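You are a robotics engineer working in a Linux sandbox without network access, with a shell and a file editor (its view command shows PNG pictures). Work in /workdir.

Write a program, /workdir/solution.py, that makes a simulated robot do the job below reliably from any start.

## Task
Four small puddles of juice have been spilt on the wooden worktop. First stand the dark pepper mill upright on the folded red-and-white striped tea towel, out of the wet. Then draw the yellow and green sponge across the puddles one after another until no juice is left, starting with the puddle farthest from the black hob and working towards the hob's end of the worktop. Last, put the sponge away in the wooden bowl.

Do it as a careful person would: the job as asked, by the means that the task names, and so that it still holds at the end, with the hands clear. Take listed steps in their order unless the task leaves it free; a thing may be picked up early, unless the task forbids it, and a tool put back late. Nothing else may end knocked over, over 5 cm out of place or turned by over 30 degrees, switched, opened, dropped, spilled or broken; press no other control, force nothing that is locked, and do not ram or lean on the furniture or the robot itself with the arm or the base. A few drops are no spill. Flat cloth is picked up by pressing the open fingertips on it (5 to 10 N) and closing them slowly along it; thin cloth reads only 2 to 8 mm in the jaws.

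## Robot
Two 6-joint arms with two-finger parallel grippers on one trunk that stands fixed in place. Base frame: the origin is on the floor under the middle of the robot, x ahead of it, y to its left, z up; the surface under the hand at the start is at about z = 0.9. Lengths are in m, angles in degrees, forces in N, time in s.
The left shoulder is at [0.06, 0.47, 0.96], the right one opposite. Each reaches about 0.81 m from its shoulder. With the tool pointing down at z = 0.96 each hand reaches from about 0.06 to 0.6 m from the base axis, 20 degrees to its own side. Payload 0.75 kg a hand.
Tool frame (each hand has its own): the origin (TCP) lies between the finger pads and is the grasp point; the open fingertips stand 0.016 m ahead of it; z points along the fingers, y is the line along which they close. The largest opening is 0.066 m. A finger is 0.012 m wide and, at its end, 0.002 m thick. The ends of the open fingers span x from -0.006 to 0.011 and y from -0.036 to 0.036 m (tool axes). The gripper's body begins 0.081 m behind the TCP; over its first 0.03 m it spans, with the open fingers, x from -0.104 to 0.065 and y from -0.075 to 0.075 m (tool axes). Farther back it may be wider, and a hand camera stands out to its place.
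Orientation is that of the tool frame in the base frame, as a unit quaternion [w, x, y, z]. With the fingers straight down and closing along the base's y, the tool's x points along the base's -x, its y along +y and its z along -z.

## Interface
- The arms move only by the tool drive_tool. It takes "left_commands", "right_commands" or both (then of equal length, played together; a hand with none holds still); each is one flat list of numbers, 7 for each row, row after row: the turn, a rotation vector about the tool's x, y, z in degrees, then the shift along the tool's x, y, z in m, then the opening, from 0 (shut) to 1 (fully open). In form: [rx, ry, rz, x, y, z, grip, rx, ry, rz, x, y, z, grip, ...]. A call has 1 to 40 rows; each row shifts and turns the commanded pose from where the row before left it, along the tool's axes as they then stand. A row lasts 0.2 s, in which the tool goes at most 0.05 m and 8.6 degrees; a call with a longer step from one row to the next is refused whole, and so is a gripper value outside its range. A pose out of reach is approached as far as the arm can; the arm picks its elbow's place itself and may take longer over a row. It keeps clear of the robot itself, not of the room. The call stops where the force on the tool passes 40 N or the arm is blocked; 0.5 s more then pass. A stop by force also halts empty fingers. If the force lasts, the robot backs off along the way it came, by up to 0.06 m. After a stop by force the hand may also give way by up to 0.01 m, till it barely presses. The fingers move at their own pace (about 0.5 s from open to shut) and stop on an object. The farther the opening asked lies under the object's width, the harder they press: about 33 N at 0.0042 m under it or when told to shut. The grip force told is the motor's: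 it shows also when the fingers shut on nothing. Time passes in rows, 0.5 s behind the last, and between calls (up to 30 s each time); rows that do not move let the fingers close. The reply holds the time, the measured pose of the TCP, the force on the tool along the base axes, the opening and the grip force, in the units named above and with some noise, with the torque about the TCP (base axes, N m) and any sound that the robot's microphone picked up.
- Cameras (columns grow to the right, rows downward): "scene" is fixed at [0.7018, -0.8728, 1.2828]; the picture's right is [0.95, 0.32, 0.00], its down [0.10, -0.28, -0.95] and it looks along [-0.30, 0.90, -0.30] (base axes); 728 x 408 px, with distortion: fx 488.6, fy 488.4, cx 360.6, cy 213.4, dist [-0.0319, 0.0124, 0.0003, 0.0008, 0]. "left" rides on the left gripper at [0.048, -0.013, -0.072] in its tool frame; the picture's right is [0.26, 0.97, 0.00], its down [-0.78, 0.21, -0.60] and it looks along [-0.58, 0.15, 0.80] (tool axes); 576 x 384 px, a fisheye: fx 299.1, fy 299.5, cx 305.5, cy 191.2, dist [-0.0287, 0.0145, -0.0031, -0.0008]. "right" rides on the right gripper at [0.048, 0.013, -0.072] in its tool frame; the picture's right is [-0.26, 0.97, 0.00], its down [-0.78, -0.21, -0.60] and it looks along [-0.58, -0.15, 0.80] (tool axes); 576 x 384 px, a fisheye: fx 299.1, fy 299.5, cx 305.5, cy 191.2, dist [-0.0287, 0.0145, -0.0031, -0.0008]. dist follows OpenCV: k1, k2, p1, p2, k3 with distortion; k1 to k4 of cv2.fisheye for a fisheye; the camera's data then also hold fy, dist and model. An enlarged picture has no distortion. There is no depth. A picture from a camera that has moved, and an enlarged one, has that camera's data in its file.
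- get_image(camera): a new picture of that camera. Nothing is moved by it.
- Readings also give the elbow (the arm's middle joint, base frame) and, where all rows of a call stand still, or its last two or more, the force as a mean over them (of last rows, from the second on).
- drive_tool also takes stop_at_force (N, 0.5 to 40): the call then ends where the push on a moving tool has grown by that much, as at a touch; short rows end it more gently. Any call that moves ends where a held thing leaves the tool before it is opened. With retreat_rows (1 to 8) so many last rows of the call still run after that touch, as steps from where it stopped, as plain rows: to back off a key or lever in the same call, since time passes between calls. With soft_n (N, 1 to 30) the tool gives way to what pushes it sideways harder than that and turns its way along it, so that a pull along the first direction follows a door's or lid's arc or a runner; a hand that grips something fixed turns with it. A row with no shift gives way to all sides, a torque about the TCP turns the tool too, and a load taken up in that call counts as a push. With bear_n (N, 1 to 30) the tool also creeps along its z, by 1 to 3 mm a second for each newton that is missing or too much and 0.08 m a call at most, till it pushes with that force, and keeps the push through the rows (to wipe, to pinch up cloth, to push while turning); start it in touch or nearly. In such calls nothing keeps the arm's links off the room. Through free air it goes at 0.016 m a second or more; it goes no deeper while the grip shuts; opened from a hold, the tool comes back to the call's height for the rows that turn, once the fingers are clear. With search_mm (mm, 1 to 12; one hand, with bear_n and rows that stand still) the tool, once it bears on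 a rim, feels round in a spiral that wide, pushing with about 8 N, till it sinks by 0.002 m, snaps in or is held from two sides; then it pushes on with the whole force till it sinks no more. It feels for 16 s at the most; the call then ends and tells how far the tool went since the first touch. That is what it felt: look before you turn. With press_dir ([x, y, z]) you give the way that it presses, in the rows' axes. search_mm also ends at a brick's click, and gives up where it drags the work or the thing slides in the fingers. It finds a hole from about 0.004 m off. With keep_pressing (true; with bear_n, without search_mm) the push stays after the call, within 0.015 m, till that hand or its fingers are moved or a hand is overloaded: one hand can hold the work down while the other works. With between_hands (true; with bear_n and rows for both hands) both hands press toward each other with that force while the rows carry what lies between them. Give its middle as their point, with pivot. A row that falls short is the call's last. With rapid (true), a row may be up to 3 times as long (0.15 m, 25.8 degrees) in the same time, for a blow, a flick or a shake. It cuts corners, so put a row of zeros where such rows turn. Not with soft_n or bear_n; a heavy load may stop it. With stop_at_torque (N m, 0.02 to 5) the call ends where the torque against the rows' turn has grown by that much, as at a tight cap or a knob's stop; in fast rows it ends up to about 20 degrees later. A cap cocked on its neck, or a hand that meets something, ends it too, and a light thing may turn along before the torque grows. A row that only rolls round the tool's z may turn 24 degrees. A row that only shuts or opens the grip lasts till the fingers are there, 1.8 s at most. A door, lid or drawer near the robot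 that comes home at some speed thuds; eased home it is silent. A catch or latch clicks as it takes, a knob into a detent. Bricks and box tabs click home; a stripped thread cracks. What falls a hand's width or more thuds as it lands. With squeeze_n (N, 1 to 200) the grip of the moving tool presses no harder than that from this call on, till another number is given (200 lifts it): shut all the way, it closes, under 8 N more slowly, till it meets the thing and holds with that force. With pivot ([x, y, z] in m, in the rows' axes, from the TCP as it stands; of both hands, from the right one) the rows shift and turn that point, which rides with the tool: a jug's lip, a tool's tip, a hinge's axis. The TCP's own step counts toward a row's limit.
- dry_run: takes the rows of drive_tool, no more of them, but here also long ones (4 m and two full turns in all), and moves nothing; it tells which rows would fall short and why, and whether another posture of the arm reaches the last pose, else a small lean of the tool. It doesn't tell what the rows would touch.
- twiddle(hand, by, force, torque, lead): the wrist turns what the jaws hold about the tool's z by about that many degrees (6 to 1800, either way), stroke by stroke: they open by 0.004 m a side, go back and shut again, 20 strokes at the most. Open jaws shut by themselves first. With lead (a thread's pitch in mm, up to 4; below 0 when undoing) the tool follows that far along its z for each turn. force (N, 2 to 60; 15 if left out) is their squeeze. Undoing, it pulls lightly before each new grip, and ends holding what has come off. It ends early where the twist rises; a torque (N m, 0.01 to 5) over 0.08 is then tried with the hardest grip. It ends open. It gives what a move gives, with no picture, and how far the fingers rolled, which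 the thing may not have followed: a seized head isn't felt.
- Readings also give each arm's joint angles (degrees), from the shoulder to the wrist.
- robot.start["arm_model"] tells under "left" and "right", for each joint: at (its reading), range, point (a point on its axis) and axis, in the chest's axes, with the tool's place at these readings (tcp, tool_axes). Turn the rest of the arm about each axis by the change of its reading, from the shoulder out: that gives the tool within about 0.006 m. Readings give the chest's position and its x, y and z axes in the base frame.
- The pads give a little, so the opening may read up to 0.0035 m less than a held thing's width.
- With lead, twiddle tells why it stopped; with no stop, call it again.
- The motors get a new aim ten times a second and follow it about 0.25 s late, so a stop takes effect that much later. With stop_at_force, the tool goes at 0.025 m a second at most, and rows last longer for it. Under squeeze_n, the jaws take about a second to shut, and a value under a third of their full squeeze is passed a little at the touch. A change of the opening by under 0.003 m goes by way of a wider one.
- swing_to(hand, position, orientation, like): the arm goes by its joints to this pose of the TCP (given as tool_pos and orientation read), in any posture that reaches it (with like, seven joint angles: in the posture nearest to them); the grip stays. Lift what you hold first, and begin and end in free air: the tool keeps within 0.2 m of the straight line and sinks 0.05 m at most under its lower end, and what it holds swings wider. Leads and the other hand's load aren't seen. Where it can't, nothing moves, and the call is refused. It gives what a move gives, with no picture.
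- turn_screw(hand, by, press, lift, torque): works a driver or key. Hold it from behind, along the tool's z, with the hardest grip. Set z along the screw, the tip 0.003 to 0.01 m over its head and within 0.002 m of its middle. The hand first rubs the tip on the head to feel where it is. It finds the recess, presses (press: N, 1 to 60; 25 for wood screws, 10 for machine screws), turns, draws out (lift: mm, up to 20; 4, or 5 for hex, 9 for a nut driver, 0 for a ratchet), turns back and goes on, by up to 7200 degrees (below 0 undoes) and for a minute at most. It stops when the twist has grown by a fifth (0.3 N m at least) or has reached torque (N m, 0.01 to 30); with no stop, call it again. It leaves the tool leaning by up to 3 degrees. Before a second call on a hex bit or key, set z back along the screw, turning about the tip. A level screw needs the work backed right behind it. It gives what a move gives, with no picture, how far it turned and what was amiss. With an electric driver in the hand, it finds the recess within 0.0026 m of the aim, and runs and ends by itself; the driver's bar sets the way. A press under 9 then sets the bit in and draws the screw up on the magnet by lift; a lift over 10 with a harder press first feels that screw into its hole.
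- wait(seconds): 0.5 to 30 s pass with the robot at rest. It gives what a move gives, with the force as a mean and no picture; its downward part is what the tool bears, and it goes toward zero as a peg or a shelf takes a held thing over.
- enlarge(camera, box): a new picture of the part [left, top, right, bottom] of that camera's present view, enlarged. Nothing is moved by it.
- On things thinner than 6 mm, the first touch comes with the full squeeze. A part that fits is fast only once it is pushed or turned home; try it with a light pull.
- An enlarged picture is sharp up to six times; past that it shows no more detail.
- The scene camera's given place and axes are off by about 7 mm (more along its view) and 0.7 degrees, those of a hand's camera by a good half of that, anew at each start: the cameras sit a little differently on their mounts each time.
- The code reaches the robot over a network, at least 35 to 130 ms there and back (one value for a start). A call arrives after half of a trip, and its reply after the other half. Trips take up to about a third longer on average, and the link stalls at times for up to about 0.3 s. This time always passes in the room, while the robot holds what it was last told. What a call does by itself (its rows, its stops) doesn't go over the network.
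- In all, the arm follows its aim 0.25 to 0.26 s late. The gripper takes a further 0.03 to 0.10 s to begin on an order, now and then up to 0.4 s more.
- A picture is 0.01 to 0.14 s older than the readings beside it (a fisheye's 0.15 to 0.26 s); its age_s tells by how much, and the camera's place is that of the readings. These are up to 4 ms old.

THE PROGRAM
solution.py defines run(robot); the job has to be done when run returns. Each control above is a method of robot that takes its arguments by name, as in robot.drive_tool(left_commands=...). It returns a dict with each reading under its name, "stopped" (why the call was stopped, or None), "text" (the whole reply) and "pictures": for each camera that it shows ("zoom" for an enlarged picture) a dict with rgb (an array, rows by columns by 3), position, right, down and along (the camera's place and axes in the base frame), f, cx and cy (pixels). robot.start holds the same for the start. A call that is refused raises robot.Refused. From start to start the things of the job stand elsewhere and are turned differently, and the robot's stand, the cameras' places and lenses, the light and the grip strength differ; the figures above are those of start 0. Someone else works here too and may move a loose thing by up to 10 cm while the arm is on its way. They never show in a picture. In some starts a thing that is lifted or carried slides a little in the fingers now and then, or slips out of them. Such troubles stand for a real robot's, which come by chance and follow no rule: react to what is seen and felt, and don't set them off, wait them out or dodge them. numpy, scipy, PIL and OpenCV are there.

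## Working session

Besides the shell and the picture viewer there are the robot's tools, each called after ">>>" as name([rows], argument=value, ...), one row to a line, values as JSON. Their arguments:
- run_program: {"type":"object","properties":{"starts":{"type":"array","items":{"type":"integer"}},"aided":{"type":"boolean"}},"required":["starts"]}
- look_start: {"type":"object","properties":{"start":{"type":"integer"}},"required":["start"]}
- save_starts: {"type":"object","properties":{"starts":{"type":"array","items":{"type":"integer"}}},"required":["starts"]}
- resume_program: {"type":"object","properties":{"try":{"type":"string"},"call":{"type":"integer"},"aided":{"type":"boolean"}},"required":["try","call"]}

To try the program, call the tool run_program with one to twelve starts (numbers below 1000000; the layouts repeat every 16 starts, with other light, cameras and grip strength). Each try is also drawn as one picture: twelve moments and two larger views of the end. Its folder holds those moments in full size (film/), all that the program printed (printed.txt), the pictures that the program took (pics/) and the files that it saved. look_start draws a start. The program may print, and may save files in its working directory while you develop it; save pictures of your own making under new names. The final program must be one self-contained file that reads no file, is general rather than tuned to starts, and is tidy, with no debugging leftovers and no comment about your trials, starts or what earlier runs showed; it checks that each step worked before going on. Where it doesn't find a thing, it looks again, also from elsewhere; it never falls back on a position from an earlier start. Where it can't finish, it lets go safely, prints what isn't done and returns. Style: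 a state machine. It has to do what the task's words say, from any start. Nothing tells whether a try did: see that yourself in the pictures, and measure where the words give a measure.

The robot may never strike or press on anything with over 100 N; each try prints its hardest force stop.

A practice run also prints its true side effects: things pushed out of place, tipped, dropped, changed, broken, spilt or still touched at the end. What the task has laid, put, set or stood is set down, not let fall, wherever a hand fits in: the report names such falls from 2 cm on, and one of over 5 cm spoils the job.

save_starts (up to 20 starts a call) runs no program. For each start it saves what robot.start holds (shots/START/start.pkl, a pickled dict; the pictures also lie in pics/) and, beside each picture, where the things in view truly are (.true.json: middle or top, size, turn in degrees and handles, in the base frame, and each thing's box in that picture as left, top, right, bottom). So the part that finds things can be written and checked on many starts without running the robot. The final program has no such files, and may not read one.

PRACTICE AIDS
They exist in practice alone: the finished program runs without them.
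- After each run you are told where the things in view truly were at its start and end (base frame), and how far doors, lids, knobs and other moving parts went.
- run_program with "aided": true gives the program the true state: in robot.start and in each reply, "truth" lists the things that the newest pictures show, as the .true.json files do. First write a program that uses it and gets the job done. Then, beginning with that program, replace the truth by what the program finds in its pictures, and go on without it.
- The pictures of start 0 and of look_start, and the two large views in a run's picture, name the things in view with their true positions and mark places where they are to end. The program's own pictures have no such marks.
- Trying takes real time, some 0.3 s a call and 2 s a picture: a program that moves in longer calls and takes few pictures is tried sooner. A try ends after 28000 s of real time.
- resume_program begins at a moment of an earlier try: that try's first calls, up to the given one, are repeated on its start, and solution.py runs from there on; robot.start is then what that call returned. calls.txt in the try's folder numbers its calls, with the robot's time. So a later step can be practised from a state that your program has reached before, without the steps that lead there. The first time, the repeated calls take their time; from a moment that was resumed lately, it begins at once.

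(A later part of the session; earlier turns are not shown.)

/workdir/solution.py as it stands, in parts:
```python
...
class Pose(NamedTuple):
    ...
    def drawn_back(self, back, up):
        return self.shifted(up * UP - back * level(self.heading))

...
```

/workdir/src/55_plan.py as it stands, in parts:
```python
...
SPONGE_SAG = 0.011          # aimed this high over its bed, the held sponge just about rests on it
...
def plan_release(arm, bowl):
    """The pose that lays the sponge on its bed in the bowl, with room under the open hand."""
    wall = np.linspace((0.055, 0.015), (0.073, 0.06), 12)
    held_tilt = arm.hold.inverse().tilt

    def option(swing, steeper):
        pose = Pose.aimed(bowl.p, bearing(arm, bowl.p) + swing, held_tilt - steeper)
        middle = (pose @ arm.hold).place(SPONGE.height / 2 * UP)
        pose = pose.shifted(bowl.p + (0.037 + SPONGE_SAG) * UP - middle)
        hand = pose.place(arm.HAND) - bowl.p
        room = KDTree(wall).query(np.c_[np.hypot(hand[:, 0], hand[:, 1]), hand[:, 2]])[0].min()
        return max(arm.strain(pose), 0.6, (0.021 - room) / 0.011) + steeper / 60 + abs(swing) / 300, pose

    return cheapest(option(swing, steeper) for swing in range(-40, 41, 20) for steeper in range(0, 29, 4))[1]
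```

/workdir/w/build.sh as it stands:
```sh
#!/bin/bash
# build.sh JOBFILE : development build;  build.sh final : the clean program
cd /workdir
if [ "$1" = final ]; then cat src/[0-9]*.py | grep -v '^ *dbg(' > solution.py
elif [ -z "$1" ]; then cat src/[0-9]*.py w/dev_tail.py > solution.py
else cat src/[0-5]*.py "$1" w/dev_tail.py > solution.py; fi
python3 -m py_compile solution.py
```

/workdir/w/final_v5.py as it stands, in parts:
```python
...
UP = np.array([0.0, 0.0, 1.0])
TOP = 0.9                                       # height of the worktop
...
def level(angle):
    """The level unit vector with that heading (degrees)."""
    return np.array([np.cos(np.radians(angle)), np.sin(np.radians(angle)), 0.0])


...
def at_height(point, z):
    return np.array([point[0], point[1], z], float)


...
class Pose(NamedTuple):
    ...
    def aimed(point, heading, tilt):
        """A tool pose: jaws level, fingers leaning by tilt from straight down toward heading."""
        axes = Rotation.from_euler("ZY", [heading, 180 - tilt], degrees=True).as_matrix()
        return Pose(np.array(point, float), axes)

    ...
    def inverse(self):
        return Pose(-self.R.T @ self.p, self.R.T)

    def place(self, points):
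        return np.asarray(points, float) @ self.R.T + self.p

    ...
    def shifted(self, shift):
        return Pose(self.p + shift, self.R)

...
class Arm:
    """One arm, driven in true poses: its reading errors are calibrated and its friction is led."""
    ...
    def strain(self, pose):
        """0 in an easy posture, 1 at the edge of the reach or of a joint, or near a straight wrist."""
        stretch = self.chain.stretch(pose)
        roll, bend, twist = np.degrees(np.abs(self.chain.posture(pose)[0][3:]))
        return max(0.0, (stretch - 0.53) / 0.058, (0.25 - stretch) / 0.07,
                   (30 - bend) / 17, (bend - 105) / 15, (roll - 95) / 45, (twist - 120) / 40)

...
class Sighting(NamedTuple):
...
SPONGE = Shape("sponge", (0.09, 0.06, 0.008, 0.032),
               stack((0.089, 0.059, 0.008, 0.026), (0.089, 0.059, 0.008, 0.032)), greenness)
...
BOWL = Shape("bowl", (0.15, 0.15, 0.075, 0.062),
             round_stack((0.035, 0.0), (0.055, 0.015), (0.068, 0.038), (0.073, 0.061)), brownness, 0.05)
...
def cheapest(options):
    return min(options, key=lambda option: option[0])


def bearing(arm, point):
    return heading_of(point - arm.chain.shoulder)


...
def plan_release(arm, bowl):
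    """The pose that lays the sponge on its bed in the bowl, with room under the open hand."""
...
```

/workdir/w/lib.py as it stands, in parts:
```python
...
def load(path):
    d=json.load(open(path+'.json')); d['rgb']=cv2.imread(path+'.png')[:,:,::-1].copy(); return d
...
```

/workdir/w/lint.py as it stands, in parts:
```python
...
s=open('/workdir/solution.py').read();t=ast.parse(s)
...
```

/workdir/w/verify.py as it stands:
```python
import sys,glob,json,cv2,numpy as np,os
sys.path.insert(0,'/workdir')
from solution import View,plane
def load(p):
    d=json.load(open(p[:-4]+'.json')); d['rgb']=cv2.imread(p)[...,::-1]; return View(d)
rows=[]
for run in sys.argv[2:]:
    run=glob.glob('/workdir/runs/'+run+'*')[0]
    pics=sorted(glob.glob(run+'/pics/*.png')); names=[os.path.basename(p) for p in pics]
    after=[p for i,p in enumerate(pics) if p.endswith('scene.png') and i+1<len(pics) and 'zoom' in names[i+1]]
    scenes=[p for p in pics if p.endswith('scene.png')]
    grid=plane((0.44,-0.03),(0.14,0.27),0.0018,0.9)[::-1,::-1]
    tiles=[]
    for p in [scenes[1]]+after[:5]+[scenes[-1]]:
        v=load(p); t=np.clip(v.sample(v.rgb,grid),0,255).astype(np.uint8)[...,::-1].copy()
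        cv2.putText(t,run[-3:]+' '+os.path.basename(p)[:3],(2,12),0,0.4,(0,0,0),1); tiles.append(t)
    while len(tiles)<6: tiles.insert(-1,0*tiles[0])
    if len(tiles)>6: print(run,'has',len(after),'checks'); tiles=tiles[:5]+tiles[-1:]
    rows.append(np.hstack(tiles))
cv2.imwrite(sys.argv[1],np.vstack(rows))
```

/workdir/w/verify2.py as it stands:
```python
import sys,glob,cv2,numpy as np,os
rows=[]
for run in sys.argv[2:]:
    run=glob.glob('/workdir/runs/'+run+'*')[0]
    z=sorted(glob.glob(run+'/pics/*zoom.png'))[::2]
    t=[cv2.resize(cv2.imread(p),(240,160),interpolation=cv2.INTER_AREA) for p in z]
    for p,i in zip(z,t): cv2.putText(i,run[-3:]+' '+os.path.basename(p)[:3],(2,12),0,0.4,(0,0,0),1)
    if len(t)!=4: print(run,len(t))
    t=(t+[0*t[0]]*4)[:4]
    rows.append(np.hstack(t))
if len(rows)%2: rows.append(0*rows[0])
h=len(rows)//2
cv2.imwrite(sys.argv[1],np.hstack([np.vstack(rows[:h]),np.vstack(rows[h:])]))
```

```bash
cd /workdir; A=$(ls runs | grep ^069); python3 w/verify.py w/a.png $A; python3 w/verify2.py w/b.png $A; python3 - <<'EOF'
import glob,cv2,numpy as np,os
for run in sorted(glob.glob('/workdir/runs/06[789]*')):
    N=[os.path.basename(p) for p in sorted(glob.glob(run+'/pics/*.png'))]
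    z=max(i for i,n in enumerate(N) if 'zoom' in n)
    print(run[-16:], 'sway pictures', sum('right' in n for n in N[z:])-1, 'strokes', sum('zoom' in n for n in N)//2)
P=sorted(glob.glob('/workdir/runs/069_start866027/pics/*.png'))
z=max(i for i,n in enumerate(P) if 'zoom' in n)
T=[]
for p in P[z+3:]:
    i=cv2.resize(cv2.imread(p),(400,260),interpolation=cv2.INTER_AREA); cv2.putText(i,p.split('/')[-1],(2,14),0,0.5,(255,0,0),1); T.append(i)
while len(T)%5: T.append(0*T[0])
cv2.imwrite('/workdir/w/a2.png',np.vstack([np.hstack(T[i:i+5]) for i in range(0,len(T),5)]))
EOF
```

```text
/067_start512008 sway pictures 2 strokes 5
/067_start512009 sway pictures 2 strokes 4
/067_start512010 sway pictures 2 strokes 4
/067_start512011 sway pictures 2 strokes 4
/067_start512012 sway pictures 2 strokes 4
/067_start512013 sway pictures 2 strokes 4
/067_start512014 sway pictures 2 strokes 4
/067_start512015 sway pictures 2 strokes 4
/068_start640000 sway pictures 2 strokes 4
/068_start640001 sway pictures 3 strokes 4
/068_start640002 sway pictures 2 strokes 5
/068_start640003 sway pictures 2 strokes 4
/068_start640004 sway pictures 2 strokes 4
/068_start640005 sway pictures 2 strokes 4
/068_start640006 sway pictures 2 strokes 4
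/068_start640007 sway pictures 2 strokes 4
/069_start141431 sway pictures 2 strokes 4
/069_start173208 sway pictures 2 strokes 4
/069_start271828 sway pictures 2 strokes 4
/069_start299802 sway pictures 2 strokes 4
/069_start314165 sway pictures 2 strokes 4
s/069_start40963 sway pictures 2 strokes 4
/069_start577225 sway pictures 2 strokes 4
/069_start662614 sway pictures 3 strokes 4
/069_start707116 sway pictures 2 strokes 4
s/069_start83521 sway pictures 2 strokes 4
/069_start866027 sway pictures 5 strokes 4
/069_start917234 sway pictures 2 strokes 4
```

View /workdir/w/a.png

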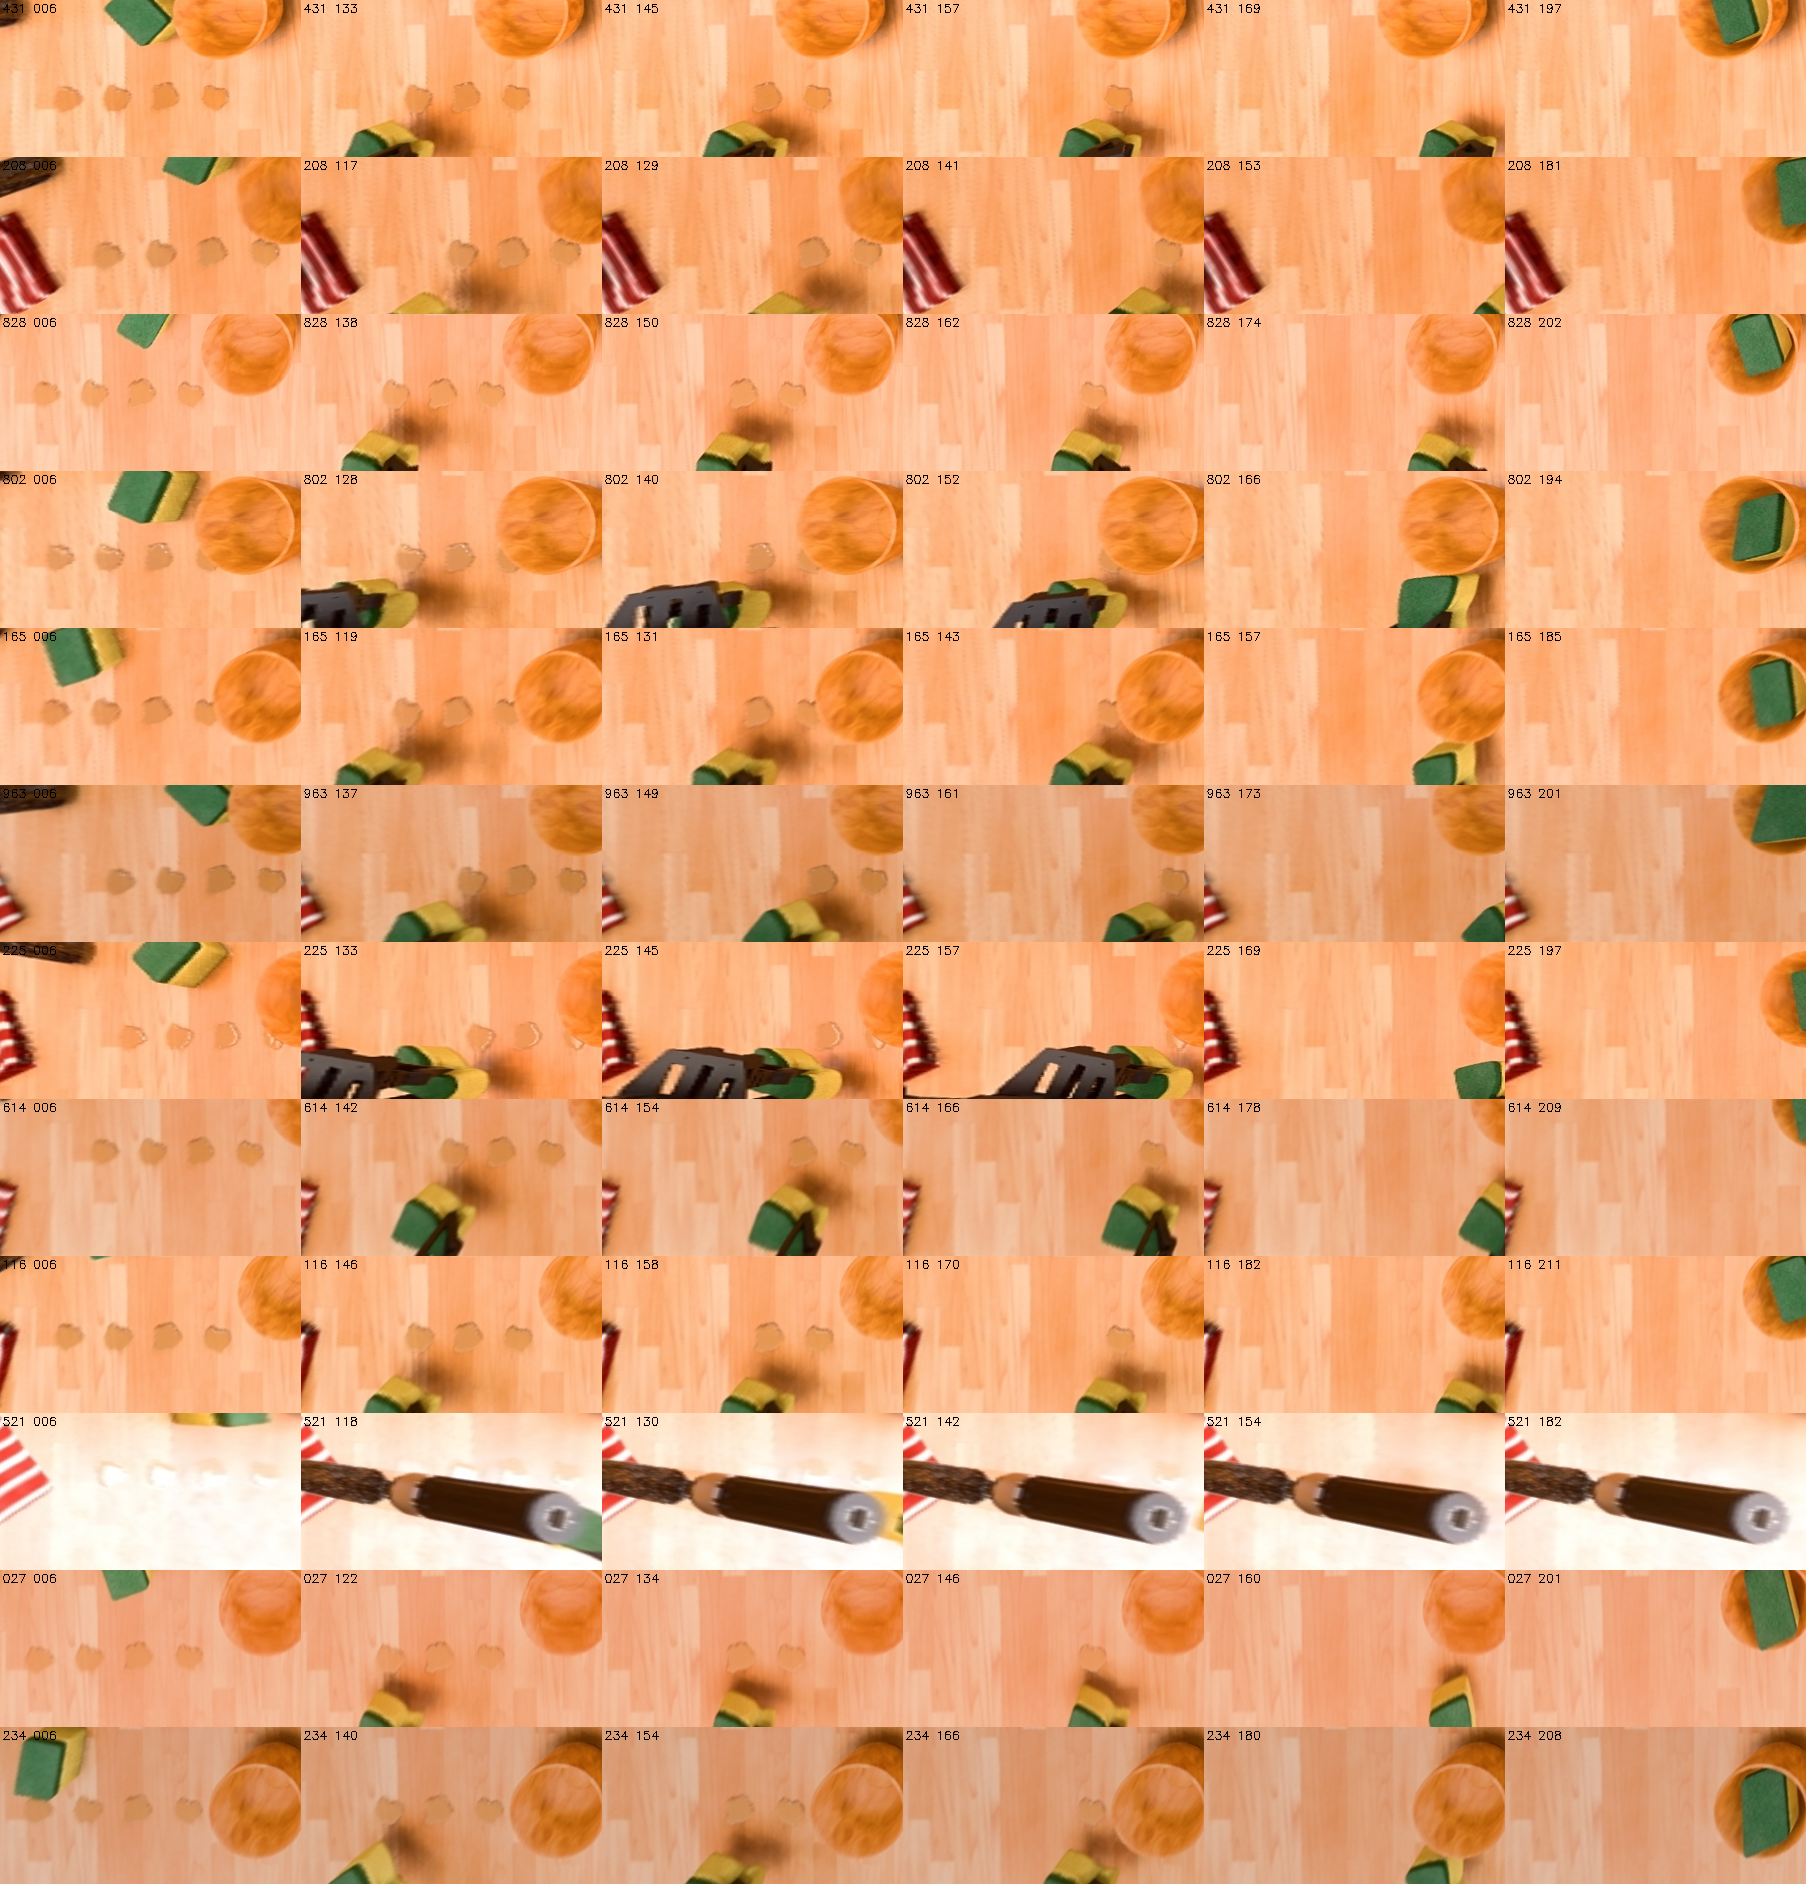

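View /workdir/w/b.png

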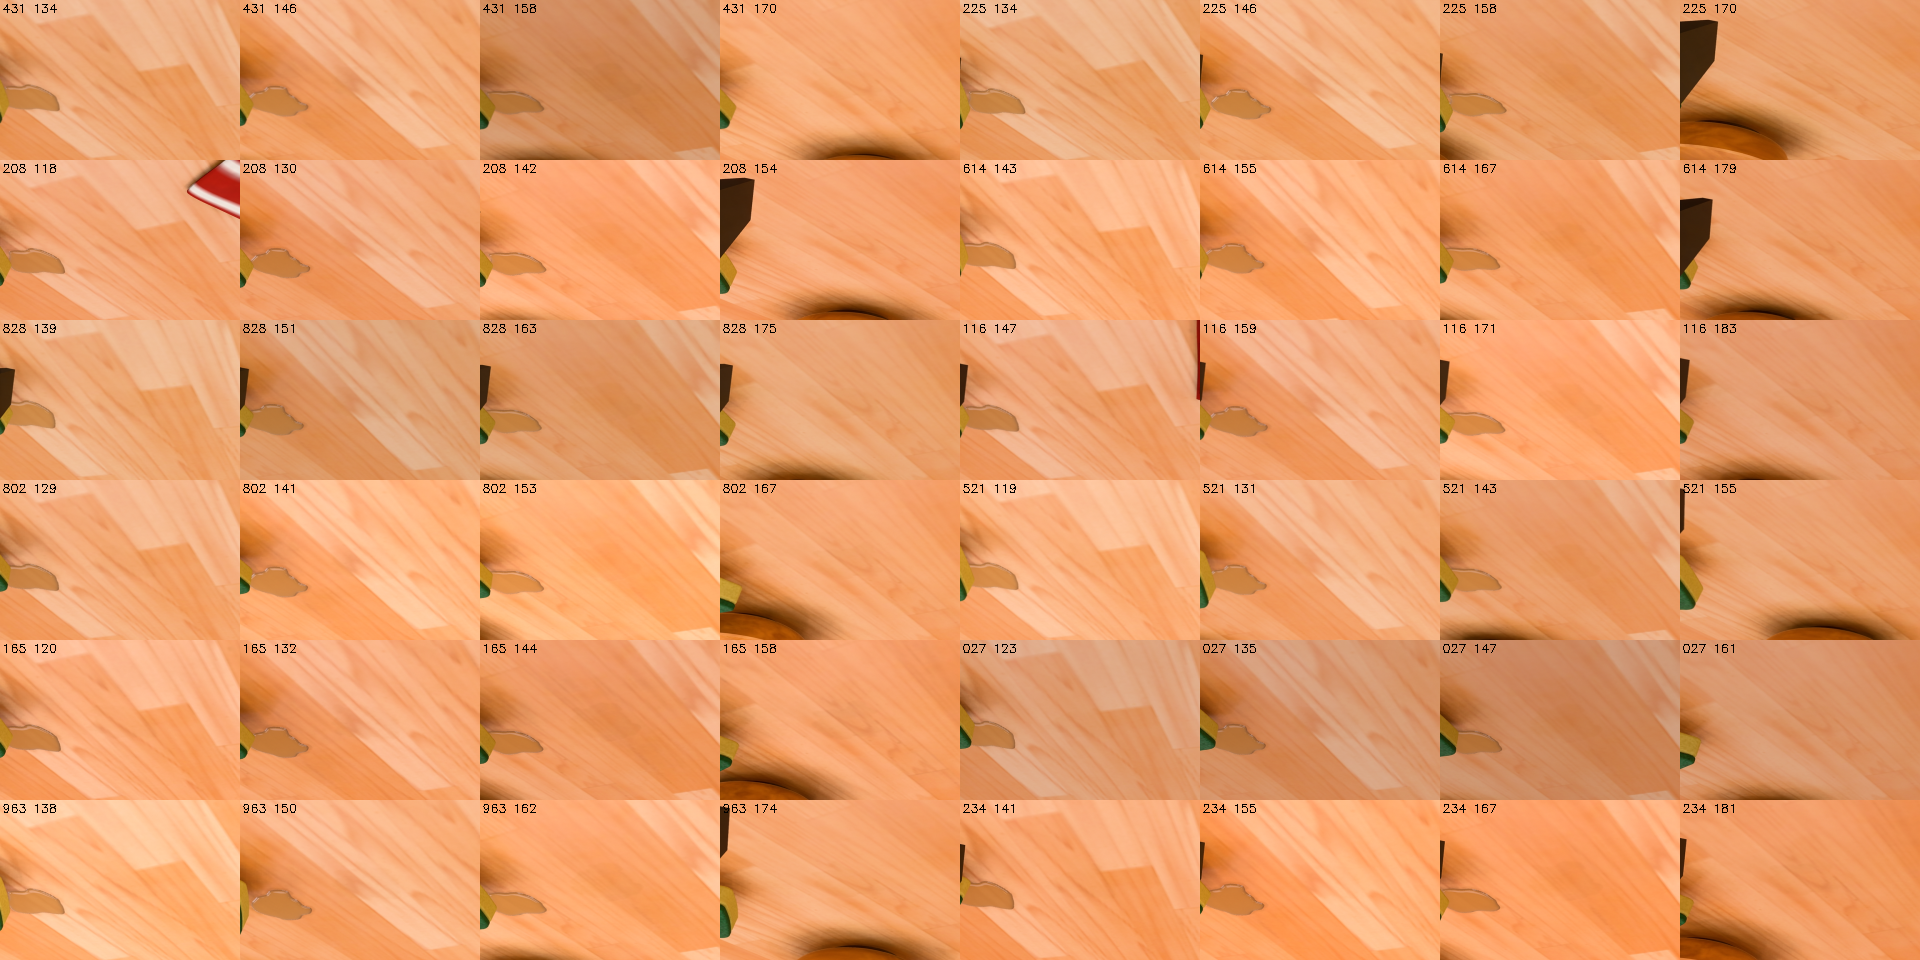

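View /workdir/w/a2.png

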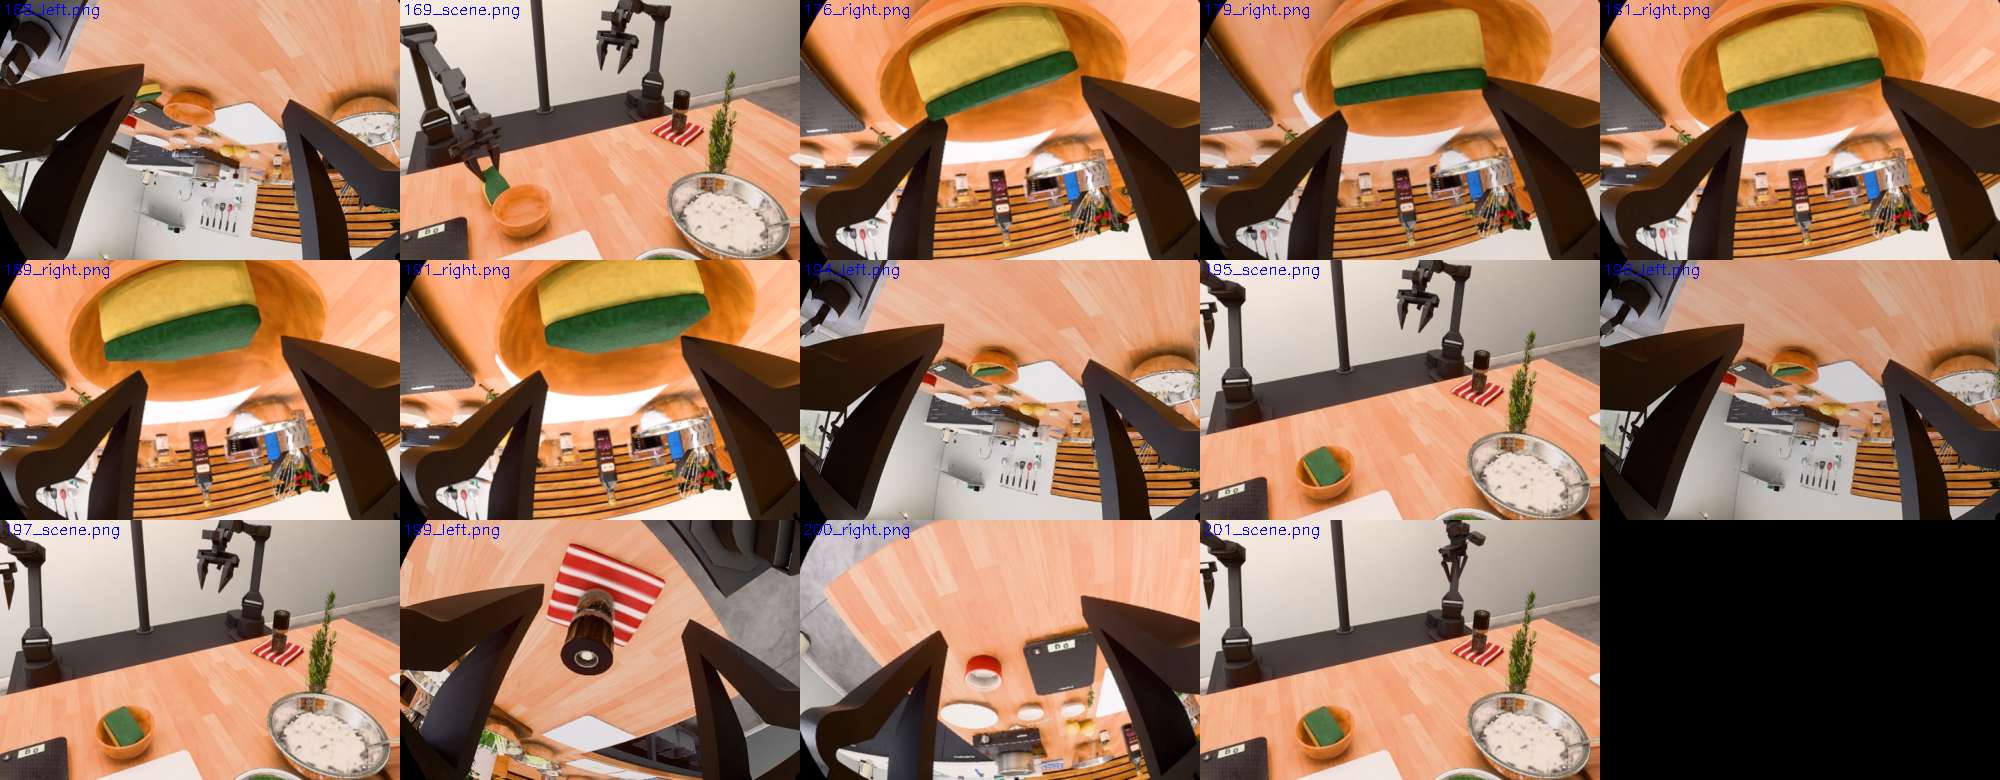

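```bash
cd /workdir; cat w/stick_bowl.py; cat w/rel.py; cat w/bst.sh; ls runs | cut -c1-3 | uniq -c | tail -14 | tr '\n' ' '; grep -h " release \[" runs/06[01]*/notes.txt | head -20
```

```text
# ---- release experiment (development only)
import json
_rng = np.random.default_rng()
def _truth(job):
    t = job.robot.truth["sponge"]; c = np.array(t["corners"])
    e = [c[1] - c[0], c[2] - c[1]]; e = max(e, key=np.linalg.norm)
    return np.array(t["centre"]), heading_of(e), t["top_z"]
def _grip(self, tilt, offset, height, squeeze=9):
    arm = self.right
    for k in range(3):
        arm.let_go()
        c, yaw, top = _truth(self)
        sponge = Sighting(SPONGE, c - 0.016 * UP, yaw)
        radial = bearing(arm, sponge.p); along = radial + wrapped(yaw - radial, 180)
        g = Pose.aimed(sponge.p + height * UP - offset * level(along), along, tilt)
        hold = sponge.pose.inverse() @ g
        arm.move(g.drawn_back(0.035, 0.05), speed=0.1, pause=2)
        found = find(SPONGE, [self.hand_view(arm)], sponge.p, 0.02, sponge.p[2])
        if found and span(found.p, sponge.p) < 0.01: sponge = found._replace(yaw=yaw + wrapped(found.yaw - yaw, 180))
        self.things["sponge"] = sponge
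        way = plan_straddle(arm, sponge.pose @ hold, sponge, [])
        arm.move(*way, speed=0.03)
        c2, _, top2 = _truth(self)
        if top2 < top + 0.005 and arm.take(sponge._replace(p=(way[-1] @ hold.inverse()).p), squeeze, 0.01): return way[-1]
        dbg("REL entry-caught", top, top2)
        arm.let_go(); arm.move(way[-1].drawn_back(0, 0.035), speed=0.04)
def _loosen(self, rest, where):
    arm = self.right
    for k in range(10):
        if not _riding(self, rest): return True
        name = _rng.choice(list(LOOSEN))
        arm.move(rest, speed=0.04); LOOSEN[name](arm, rest, _rng.choice([-1, 1])); arm.move(rest, rest.drawn_back(0, 0.032), speed=0.04)
        dbg("LOOSEN", where + name, "STUCK" if _riding(self, rest) else "free")
def _riding(self, rest):
    arm = self.right; c, _, top = _truth(self)
    if top - c[2] < 0.022 and c[2] < (0.9395 if self.thing(BOWL).beside(c) < 0 else 0.9175): return False
    here = arm.true(arm.aim)
    arm.move(here.shifted(0.008 * here.R[:, 1]), speed=0.04); a = _truth(self)[0]
    arm.move(here.shifted(-0.008 * here.R[:, 1]), speed=0.04); b = _truth(self)[0]
    arm.move(here, speed=0.04)
    return span(a, b) > 0.0025
def cycle(self):
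    arm = self.right
    self.n = getattr(self, "n", 0) + 1
    if self.n > CYCLES: return None
    self.visits.clear(); self.setbacks.clear()
    P = params()
    if _truth(self)[2] > 0.937: dbg("REL abort"); return None
    grip = _grip(self, P["tilt"], P["offset"], P["height"], P["squeeze"])
    if not grip: return None
    side = grip.shifted(0.04 * grip.R[:, 1])
    arm.follow(arm.line([grip.drawn_back(0, 0.02), side.drawn_back(0, 0.02), side.shifted(-0.004 * UP), grip.shifted(-0.004 * UP), side.shifted(-0.004 * UP), grip.drawn_back(0, 0.025)], 0.06))
    bowl = self.thing(BOWL)._replace(p=at_height(self.robot.truth["wooden bowl"]["centre"], TOP) + [*_rng.normal(0, 0.003, 2), 0])
    pose = release(arm, bowl, P)
    above = Pose(at_height(pose.p, TOP + BOWL.height + 0.062), pose.R)
    arm.move(arm.true(arm.aim).drawn_back(0, 0.07), above, speed=0.1)
    arm.move(pose, speed=0.04, pause=1)
    c0, _, t0 = _truth(self); gap = arm.gap
    arm.let_go()
    c1, _, t1 = _truth(self)
    leave(self, arm, pose, P)
    c2, _, t2 = _truth(self)
    stuck = _riding(self, pose)
    dbg("REL", "STUCK" if stuck else "free", json.dumps(dict(P, gap=gap, z0=c0[2], pitch=round(t0 - c0[2], 3), fell=round(c0[2] - c1[2], 3), z=[c0[2], c1[2], c2[2]], top=[t0, t1, t2])))
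    if not _loosen(self, pose, "bowl-"): return None
    arm.move(pose.drawn_back(0.02, 0.06), speed=0.06)
    c, _, top = _truth(self)
    dbg("END", c[2], top, round(span(c, bowl.p), 3))
    if top - c[2] > 0.034: dbg("REL leaning"); return None
    grip = _grip(self, 24, 0.0, 0.028)
    if not grip: return None
    point = np.array([_rng.uniform(0.5, 0.56), _rng.uniform(-0.1, 0.0), TOP])
    while self.thing(BOWL).beside(point) < 0.13: point[1] += 0.01
    goal = arm.holding(Sighting(SPONGE, point, bearing(arm, point) + _rng.uniform(-15, 10)).pose)
    goal = arm.chain.drawn_in(goal, 0.56)
    arm.move(grip.drawn_back(0, 0.07), Pose(at_height(goal.p, grip.p[2] + 0.07), goal.R), goal.drawn_back(0, 0.02), speed=0.1)
    arm.move(goal.drawn_back(0, 0.008), speed=0.04)
    arm.let_go(); arm.move(goal.drawn_back(0, 0.035), speed=0.04)
    dbg("LOOSEN table-first", "STUCK" if _riding(self, goal) else "free")
    return self.cycle if _loosen(self, goal, "table-") else None
def room(arm, bowl, pose):
    wall = np.linspace((0.055, 0.015), (0.073, 0.06), 12); hand = pose.place(arm.HAND) - bowl.p
    return KDTree(wall).query(np.c_[np.hypot(hand[:, 0], hand[:, 1]), hand[:, 2]])[0].min()
def _re(arm, g, s):
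    arm.set_grip(0.05); arm.set_grip(OPENING)
LOOSEN = dict(
    twist=lambda arm, g, s: arm.move(Pose.aimed(g.p - 0.005 * UP, g.heading + 10 * s, g.tilt), speed=0.04),
    reclose=_re)
Job.cycle = cycle
_survey = Job.survey
def survey(self):
    _survey(self); self.mill_done = True; self.robot.get_image(camera="scene")
    return self.approach_sponge
Job.survey = survey
Job.grip_sponge = lambda self: self.cycle
Job.choose = lambda self: self.survey if self.puddles is None else self.cycle
import sys,glob,re
for f in sorted(glob.glob(f'/workdir/runs/{sys.argv[1]}_*/notes.txt')):
    out=[]
    for l in open(f):
        w=l.split()
        if len(w)<2: continue
        if w[1] in('before','after','loosen'):
            c=re.search(r"'centre': \[([^]]*)\]",l); t=re.search(r"'top_z': ([\d.]+)",l)
            out.append(f"{w[1]} {c and c[1].split()[-1]}/{t and t[1]}")
        elif w[1]=='release': out.append(f"tilt {float(w[-1]):.0f}->{float(w[-2]):.0f}")
        elif w[1]=='==' and w[2] in('wipe','shove_sponge','regrip_sponge'): out.append(w[2][:2])
        elif w[1] in('SETBACK','STOPPED'): out.append(' '.join(w[1:8]))
    print(f.split('/')[-2],' '.join(out))
#!/bin/bash
cd /workdir; cat src/[0-9]*.py w/$1 w/stick.py w/dev_tail.py | sed 's/    _pickle.dump(dict(start.*/    pass/; s/_LOG.append((name, k, _pack(r)))/_LOG.append(0)/' > solution.py; python3 -m py_compile solution.py
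     12 056       1 057       1 058       1 059       6 060       8 061      12 062       6 063       4 064       9 065       4 066       8 067       8 068      12 069 [165] release [ 0.6124 -0.2335  0.9665] 23.1556 29.6325 53.6325
[167] release [ 0.5549 -0.2541  0.9663] 23.5749 33.7871 53.7871
[169] release [ 0.5988 -0.3677  0.959 ] 10.6154 25.6236 37.6236
[149] release [ 0.56   -0.3277  0.9652] 15.8163 33.7893 53.7893
[146] release [ 0.5589 -0.3763  0.9616] 10.6227 33.9073 45.9073
[162] release [ 0.455  -0.4031  0.9612] 9.5596 29.8789 37.8789
[158] release [ 0.4724 -0.3207  0.9638] 19.8511 34.1716 54.1716
[155] release [ 0.562  -0.2542  0.966 ] 23.408 29.8366 53.8366
```

```bash
cd /workdir; ls shots | head -30 | tr '\n' ' '; ls shots/0; cat > w/t_rel.py <<'EOF'
import sys,pickle,numpy as np
sys.path.insert(0,'/workdir/w')
from final_v5 import *
st=pickle.load(open('/workdir/shots/0/start.pkl','rb'))
class R:
    start=st
    class Refused(Exception): pass
    def swing_to(self,**k): raise self.Refused()
arm=Arm(R(),'right')
def plan2(arm,bowl,sag):
    wall = np.linspace((0.055, 0.015), (0.073, 0.06), 12)
    held_tilt = arm.hold.inverse().tilt
    def option(swing, steeper):
        heading=bearing(arm, bowl.p) + swing
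        pose = Pose.aimed(bowl.p, heading, held_tilt - steeper)
        foot=(pose@arm.hold).p
        half=SPONGE.size[0]/2; s=np.radians(steeper)
        nose=foot+half*(np.cos(s)*level(heading)-np.sin(s)*UP)
        pose = pose.shifted(bowl.p + half*level(heading)+ (0.021 + sag) * UP - nose)
        hand = pose.place(arm.HAND) - bowl.p
        room = KDTree(wall).query(np.c_[np.hypot(hand[:, 0], hand[:, 1]), hand[:, 2]])[0].min()
        return max(arm.strain(pose), 0.6, (0.021 - room) / 0.011) + steeper / 60 + abs(swing) / 300, pose
    return cheapest(option(swing, steeper) for swing in range(-40, 41, 20) for steeper in range(0, 29, 4))[1]
def show(p,bowl,tilt):
    wall = np.linspace((0.055, 0.015), (0.073, 0.06), 12)
    hand = p.place(arm.HAND) - bowl.p
    room = KDTree(wall).query(np.c_[np.hypot(hand[:, 0], hand[:, 1]), hand[:, 2]])[0].min()
    m=(p@arm.hold).place(0.016*UP)-bowl.p
    return f"steeper {tilt-p.tilt:3.0f} room {room*1000:3.0f} strain {arm.strain(p):.2f} mid fwd {m@level(p.heading)*1000:3.0f} z {m[2]*1000:3.0f}"
for b in [(0.635,-0.222),(0.584,-0.244),(0.49,-0.31)]:
  bowl=Sighting(BOWL,at_height(b,TOP),0)
  for tilt,off in product((38,46,54),(0.015,0.022)):
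    sp=Sighting(SPONGE,np.array([0.5,0,TOP]),0)
    arm.hold=Pose.aimed(sp.p+0.028*UP-off*level(0),0,tilt).inverse()@sp.pose
    print(b,tilt,off,show(plan_release(arm,bowl),bowl,tilt),'|',show(plan2(arm,bowl,0.004),bowl,tilt))
EOF
python3 w/t_rel.py
```

```text
0 1 10 1000 1001 1002 1003 1004 1005 1006 1007 1008 1009 1010 1011 1012 1013 1014 1015 1016 1017 1018 1019 1020 1021 1022 1023 1024 1025 1026 pics
start.pkl
(0.635, -0.222) 38 0.015 steeper   8 room  16 strain 0.21 mid fwd   0 z  48 | steeper   8 room  16 strain 0.25 mid fwd   3 z  47
(0.635, -0.222) 38 0.022 steeper  12 room  14 strain 0.37 mid fwd   0 z  48 | steeper  12 room  18 strain 0.45 mid fwd   4 z  50
(0.635, -0.222) 46 0.015 steeper  12 room  15 strain 0.00 mid fwd   0 z  48 | steeper  12 room  18 strain 0.08 mid fwd   4 z  50
(0.635, -0.222) 46 0.022 steeper  16 room  15 strain 0.15 mid fwd   0 z  48 | steeper  12 room  16 strain 0.00 mid fwd   4 z  50
(0.635, -0.222) 54 0.015 steeper  16 room  14 strain 0.00 mid fwd   0 z  48 | steeper  12 room  14 strain 0.00 mid fwd   4 z  50
(0.635, -0.222) 54 0.022 steeper  20 room  15 strain 0.00 mid fwd   0 z  48 | steeper  12 room  14 strain 0.00 mid fwd   4 z  50
(0.584, -0.244) 38 0.015 steeper   8 room  16 strain 0.00 mid fwd   0 z  48 | steeper   8 room  16 strain 0.00 mid fwd   3 z  47
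(0.584, -0.244) 38 0.022 steeper  12 room  14 strain 0.00 mid fwd  -0 z  48 | steeper  12 room  18 strain 0.00 mid fwd   4 z  50
(0.584, -0.244) 46 0.015 steeper  12 room  15 strain 0.00 mid fwd   0 z  48 | steeper  12 room  18 strain 0.00 mid fwd   4 z  50
(0.584, -0.244) 46 0.022 steeper  16 room  15 strain 0.00 mid fwd   0 z  48 | steeper  12 room  16 strain 0.00 mid fwd   4 z  50
(0.584, -0.244) 54 0.015 steeper  16 room  14 strain 0.00 mid fwd   0 z  48 | steeper  12 room  14 strain 0.24 mid fwd   4 z  50
(0.584, -0.244) 54 0.022 steeper  20 room  15 strain 0.00 mid fwd   0 z  48 | steeper  12 room  14 strain 0.26 mid fwd   4 z  50
(0.49, -0.31) 38 0.015 steeper   8 room  16 strain 0.00 mid fwd   0 z  48 | steeper   8 room  16 strain 0.00 mid fwd   3 z  47
(0.49, -0.31) 38 0.022 steeper  12 room  14 strain 0.00 mid fwd   0 z  48 | steeper  12 room  18 strain 0.00 mid fwd   4 z  50
(0.49, -0.31) 46 0.015 steeper  12 room  15 strain 0.00 mid fwd  -0 z  48 | steeper  12 room  18 strain 0.00 mid fwd   4 z  50
(0.49, -0.31) 46 0.022 steeper  16 room  15 strain 0.00 mid fwd   0 z  48 | steeper  12 room  16 strain 0.00 mid fwd   4 z  50
(0.49, -0.31) 54 0.015 steeper  16 room  14 strain 0.33 mid fwd   0 z  48 | steeper  16 room  20 strain 0.26 mid fwd   6 z  53
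(0.49, -0.31) 54 0.022 steeper  20 room  15 strain 0.00 mid fwd   0 z  48 | steeper  16 room  19 strain 0.25 mid fwd   6 z  53
```

```bash
cd /workdir; python3 w/rel.py 061; python3 - <<'EOF'
import glob,re,ast,numpy as np
for f in sorted(glob.glob('/workdir/runs/061*/notes.txt')):
    L=open(f).read().splitlines()
    for i,l in enumerate(L):
        if ' release [' in l:
            for m in L[i+1:i+3]: print(f[-20:-10], m[:330])
EOF
```

```text
061_start221 sh wi wi wi wi tilt 54->30 before 0.945/0.976 after 0.939/0.962
061_start228 sh wi wi wi wi tilt 54->34 before 0.945/0.974 after 0.937/0.954
061_start230 sh wi wi wi wi tilt 38->26 before 0.944/0.968 after 0.937/0.953
061_start400 wi wi wi wi tilt 54->34 before 0.947/0.976 after 0.937/0.954
061_start5016 wi wi wi wi tilt 46->34 before 0.941/0.965 after 0.937/0.955
061_start5017 sh wi wi wi wi tilt 38->30 before 0.944/0.966 after 0.937/0.953
061_start5018 wi wi wi wi tilt 54->34 before 0.945/0.973 after 0.937/0.957 loosen 0.949/0.98
061_start5019 wi wi wi wi tilt 54->30 before 0.943/0.974 after 0.94/0.968
1_start221 [167] before ({'centre': [0.638, -0.221, 0.945], 'corners': [[0.692, -0.233, 0.943], [0.671, -0.177, 0.942], [0.587, -0.211, 0.949], [0.607, -0.264, 0.95]], 'top_z': 0.976}, array([ 0.6136, -0.2331,  0.9649]), 0.0445, 5.9)
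1_start221 [169] after ({'centre': [0.63, -0.224, 0.939], 'corners': [[0.684, -0.237, 0.945], [0.664, -0.181, 0.944], [0.577, -0.212, 0.933], [0.597, -0.268, 0.934]], 'top_z': 0.962}, array([ 0.6122, -0.2332,  0.9644]), 0.0661, 0.0)
1_start228 [169] before ({'centre': [0.574, -0.243, 0.945], 'corners': [[0.628, -0.254, 0.945], [0.606, -0.198, 0.945], [0.522, -0.233, 0.949], [0.543, -0.287, 0.949]], 'top_z': 0.974}, array([ 0.5555, -0.2537,  0.9661]), 0.0432, 5.5)
1_start228 [171] after ({'centre': [0.569, -0.246, 0.937], 'corners': [[0.623, -0.255, 0.947], [0.598, -0.201, 0.947], [0.515, -0.238, 0.926], [0.54, -0.292, 0.926]], 'top_z': 0.954}, array([ 0.5553, -0.2535,  0.9659]), 0.066, 0.0)
1_start230 [171] before ({'centre': [0.623, -0.357, 0.944], 'corners': [[0.675, -0.376, 0.949], [0.661, -0.317, 0.949], [0.573, -0.339, 0.941], [0.587, -0.396, 0.941]], 'top_z': 0.968}, array([ 0.5982, -0.3678,  0.9575]), 0.0452, 5.7)
1_start230 [173] after ({'centre': [0.619, -0.358, 0.937], 'corners': [[0.669, -0.377, 0.925], [0.656, -0.319, 0.925], [0.568, -0.339, 0.949], [0.581, -0.397, 0.949]], 'top_z': 0.953}, array([ 0.5981, -0.3678,  0.9573]), 0.0658, 0.1)
1_start400 [151] before ({'centre': [0.586, -0.319, 0.947], 'corners': [[0.639, -0.335, 0.946], [0.621, -0.277, 0.948], [0.535, -0.305, 0.95], [0.552, -0.359, 0.948]], 'top_z': 0.976}, array([ 0.56  , -0.3281,  0.9662]), 0.0444, 5.9)
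1_start400 [153] after ({'centre': [0.579, -0.322, 0.937], 'corners': [[0.631, -0.336, 0.948], [0.612, -0.279, 0.924], [0.527, -0.308, 0.926], [0.547, -0.365, 0.949]], 'top_z': 0.954}, array([ 0.5596, -0.3285,  0.9658]), 0.0659, 0.0)
_start5016 [148] before ({'centre': [0.577, -0.372, 0.941], 'corners': [[0.627, -0.393, 0.947], [0.616, -0.334, 0.946], [0.528, -0.35, 0.939], [0.539, -0.409, 0.939]], 'top_z': 0.965}, array([ 0.5563, -0.3769,  0.9579]), 0.0446, 5.2)
_start5016 [150] after ({'centre': [0.573, -0.372, 0.937], 'corners': [[0.623, -0.393, 0.949], [0.612, -0.334, 0.947], [0.523, -0.351, 0.925], [0.534, -0.409, 0.928]], 'top_z': 0.955}, array([ 0.5558, -0.3766,  0.9575]), 0.0652, 0.1)
_start5017 [164] before ({'centre': [0.474, -0.401, 0.944], 'corners': [[0.523, -0.424, 0.95], [0.515, -0.364, 0.949], [0.429, -0.377, 0.941], [0.436, -0.436, 0.94]], 'top_z': 0.966}, array([ 0.4545, -0.4045,  0.9603]), 0.0364, 7.2)
_start5017 [166] after ({'centre': [0.471, -0.4, 0.937], 'corners': [[0.519, -0.425, 0.924], [0.512, -0.365, 0.924], [0.423, -0.376, 0.949], [0.431, -0.436, 0.925]], 'top_z': 0.953}, array([ 0.4545, -0.4045,  0.9602]), 0.0659, 0.0)
_start5018 [160] before ({'centre': [0.494, -0.315, 0.945], 'corners': [[0.547, -0.328, 0.946], [0.527, -0.271, 0.944], [0.442, -0.302, 0.948], [0.462, -0.359, 0.948]], 'top_z': 0.973}, array([ 0.4725, -0.3231,  0.9629]), 0.0452, 5.8)
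_start5018 [162] after ({'centre': [0.486, -0.317, 0.937], 'corners': [[0.538, -0.332, 0.947], [0.521, -0.275, 0.945], [0.434, -0.302, 0.927], [0.451, -0.359, 0.93]], 'top_z': 0.957}, array([ 0.4723, -0.3224,  0.9613]), 0.0661, 0.1)
_start5019 [157] before ({'centre': [0.585, -0.245, 0.943], 'corners': [[0.639, -0.256, 0.942], [0.617, -0.2, 0.94], [0.534, -0.236, 0.948], [0.554, -0.288, 0.949]], 'top_z': 0.974}, array([ 0.5624, -0.2549,  0.9649]), 0.044, 5.2)
_start5019 [159] after ({'centre': [0.579, -0.248, 0.94], 'corners': [[0.633, -0.258, 0.943], [0.61, -0.203, 0.94], [0.524, -0.238, 0.937], [0.547, -0.292, 0.942]], 'top_z': 0.968}, array([ 0.5625, -0.2552,  0.9636]), 0.066, 0.1)
```

```bash
cd /workdir; cp -r src w/src_v5; python3 - <<'EOF'
p='src/55_plan.py'; s=open(p).read()
old='''    """The pose that lays the sponge on its bed in the bowl, with room under the open hand."""
'''
new='''    """The pose that lays the sponge on its bed in the bowl, with room under the open hand.

    For that room it goes in nose down, and as far beyond the middle as it will tip back.
    """
'''
assert old in s; s=s.replace(old,new)
old="        pose = pose.shifted(bowl.p + (0.037 + SPONGE_SAG) * UP - middle)\n"
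new="        pose = pose.shifted(bowl.p - middle).drawn_back(-0.0004 * steeper, 0.037 + SPONGE_SAG)\n"
assert old in s; s=s.replace(old,new)
open(p,'w').write(s)
EOF
w/build.sh final; python3 w/lint.py; cp solution.py w/final_v6.py; sed 's/final_v5/final_v6/' w/t_rel.py > w/t_rel6.py; python3 w/t_rel6.py | cut -d'|' -f1; md5sum solution.py; python3 -c "
print([(s,s%16) for s in (730001,730011,730013,730006,730002,730010,730003,730017,730027,730029,730000,730004)])"
```

```text
blank runs [] trailing ws 0
(0.635, -0.222) 38 0.015 steeper   8 room  17 strain 0.26 mid fwd   3 z  48 
(0.635, -0.222) 38 0.022 steeper   8 room  14 strain 0.15 mid fwd   3 z  48 
(0.635, -0.222) 46 0.015 steeper  12 room  16 strain 0.08 mid fwd   5 z  48 
(0.635, -0.222) 46 0.022 steeper  12 room  15 strain 0.00 mid fwd   5 z  48 
(0.635, -0.222) 54 0.015 steeper  16 room  16 strain 0.00 mid fwd   6 z  48 
(0.635, -0.222) 54 0.022 steeper  16 room  16 strain 0.00 mid fwd   6 z  48 
(0.584, -0.244) 38 0.015 steeper   8 room  17 strain 0.00 mid fwd   3 z  48 
(0.584, -0.244) 38 0.022 steeper   8 room  14 strain 0.00 mid fwd   3 z  48 
(0.584, -0.244) 46 0.015 steeper  12 room  16 strain 0.00 mid fwd   5 z  48 
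(0.584, -0.244) 46 0.022 steeper  12 room  15 strain 0.00 mid fwd   5 z  48 
(0.584, -0.244) 54 0.015 steeper  16 room  16 strain 0.00 mid fwd   6 z  48 
(0.584, -0.244) 54 0.022 steeper  16 room  16 strain 0.00 mid fwd   6 z  48 
(0.49, -0.31) 38 0.015 steeper   8 room  17 strain 0.00 mid fwd   3 z  48 
(0.49, -0.31) 38 0.022 steeper   8 room  14 strain 0.00 mid fwd   3 z  48 
(0.49, -0.31) 46 0.015 steeper  12 room  16 strain 0.00 mid fwd   5 z  48 
(0.49, -0.31) 46 0.022 steeper  12 room  15 strain 0.00 mid fwd   5 z  48 
(0.49, -0.31) 54 0.015 steeper  16 room  16 strain 0.31 mid fwd   6 z  48 
(0.49, -0.31) 54 0.022 steeper  16 room  16 strain 0.31 mid fwd   6 z  48 
49d4521e515d9ea4653799ce0f734706  solution.py
[(730001, 1), (730011, 11), (730013, 13), (730006, 6), (730002, 2), (730010, 10), (730003, 3), (730017, 1), (730027, 11), (730029, 13), (730000, 0), (730004, 4)]
```

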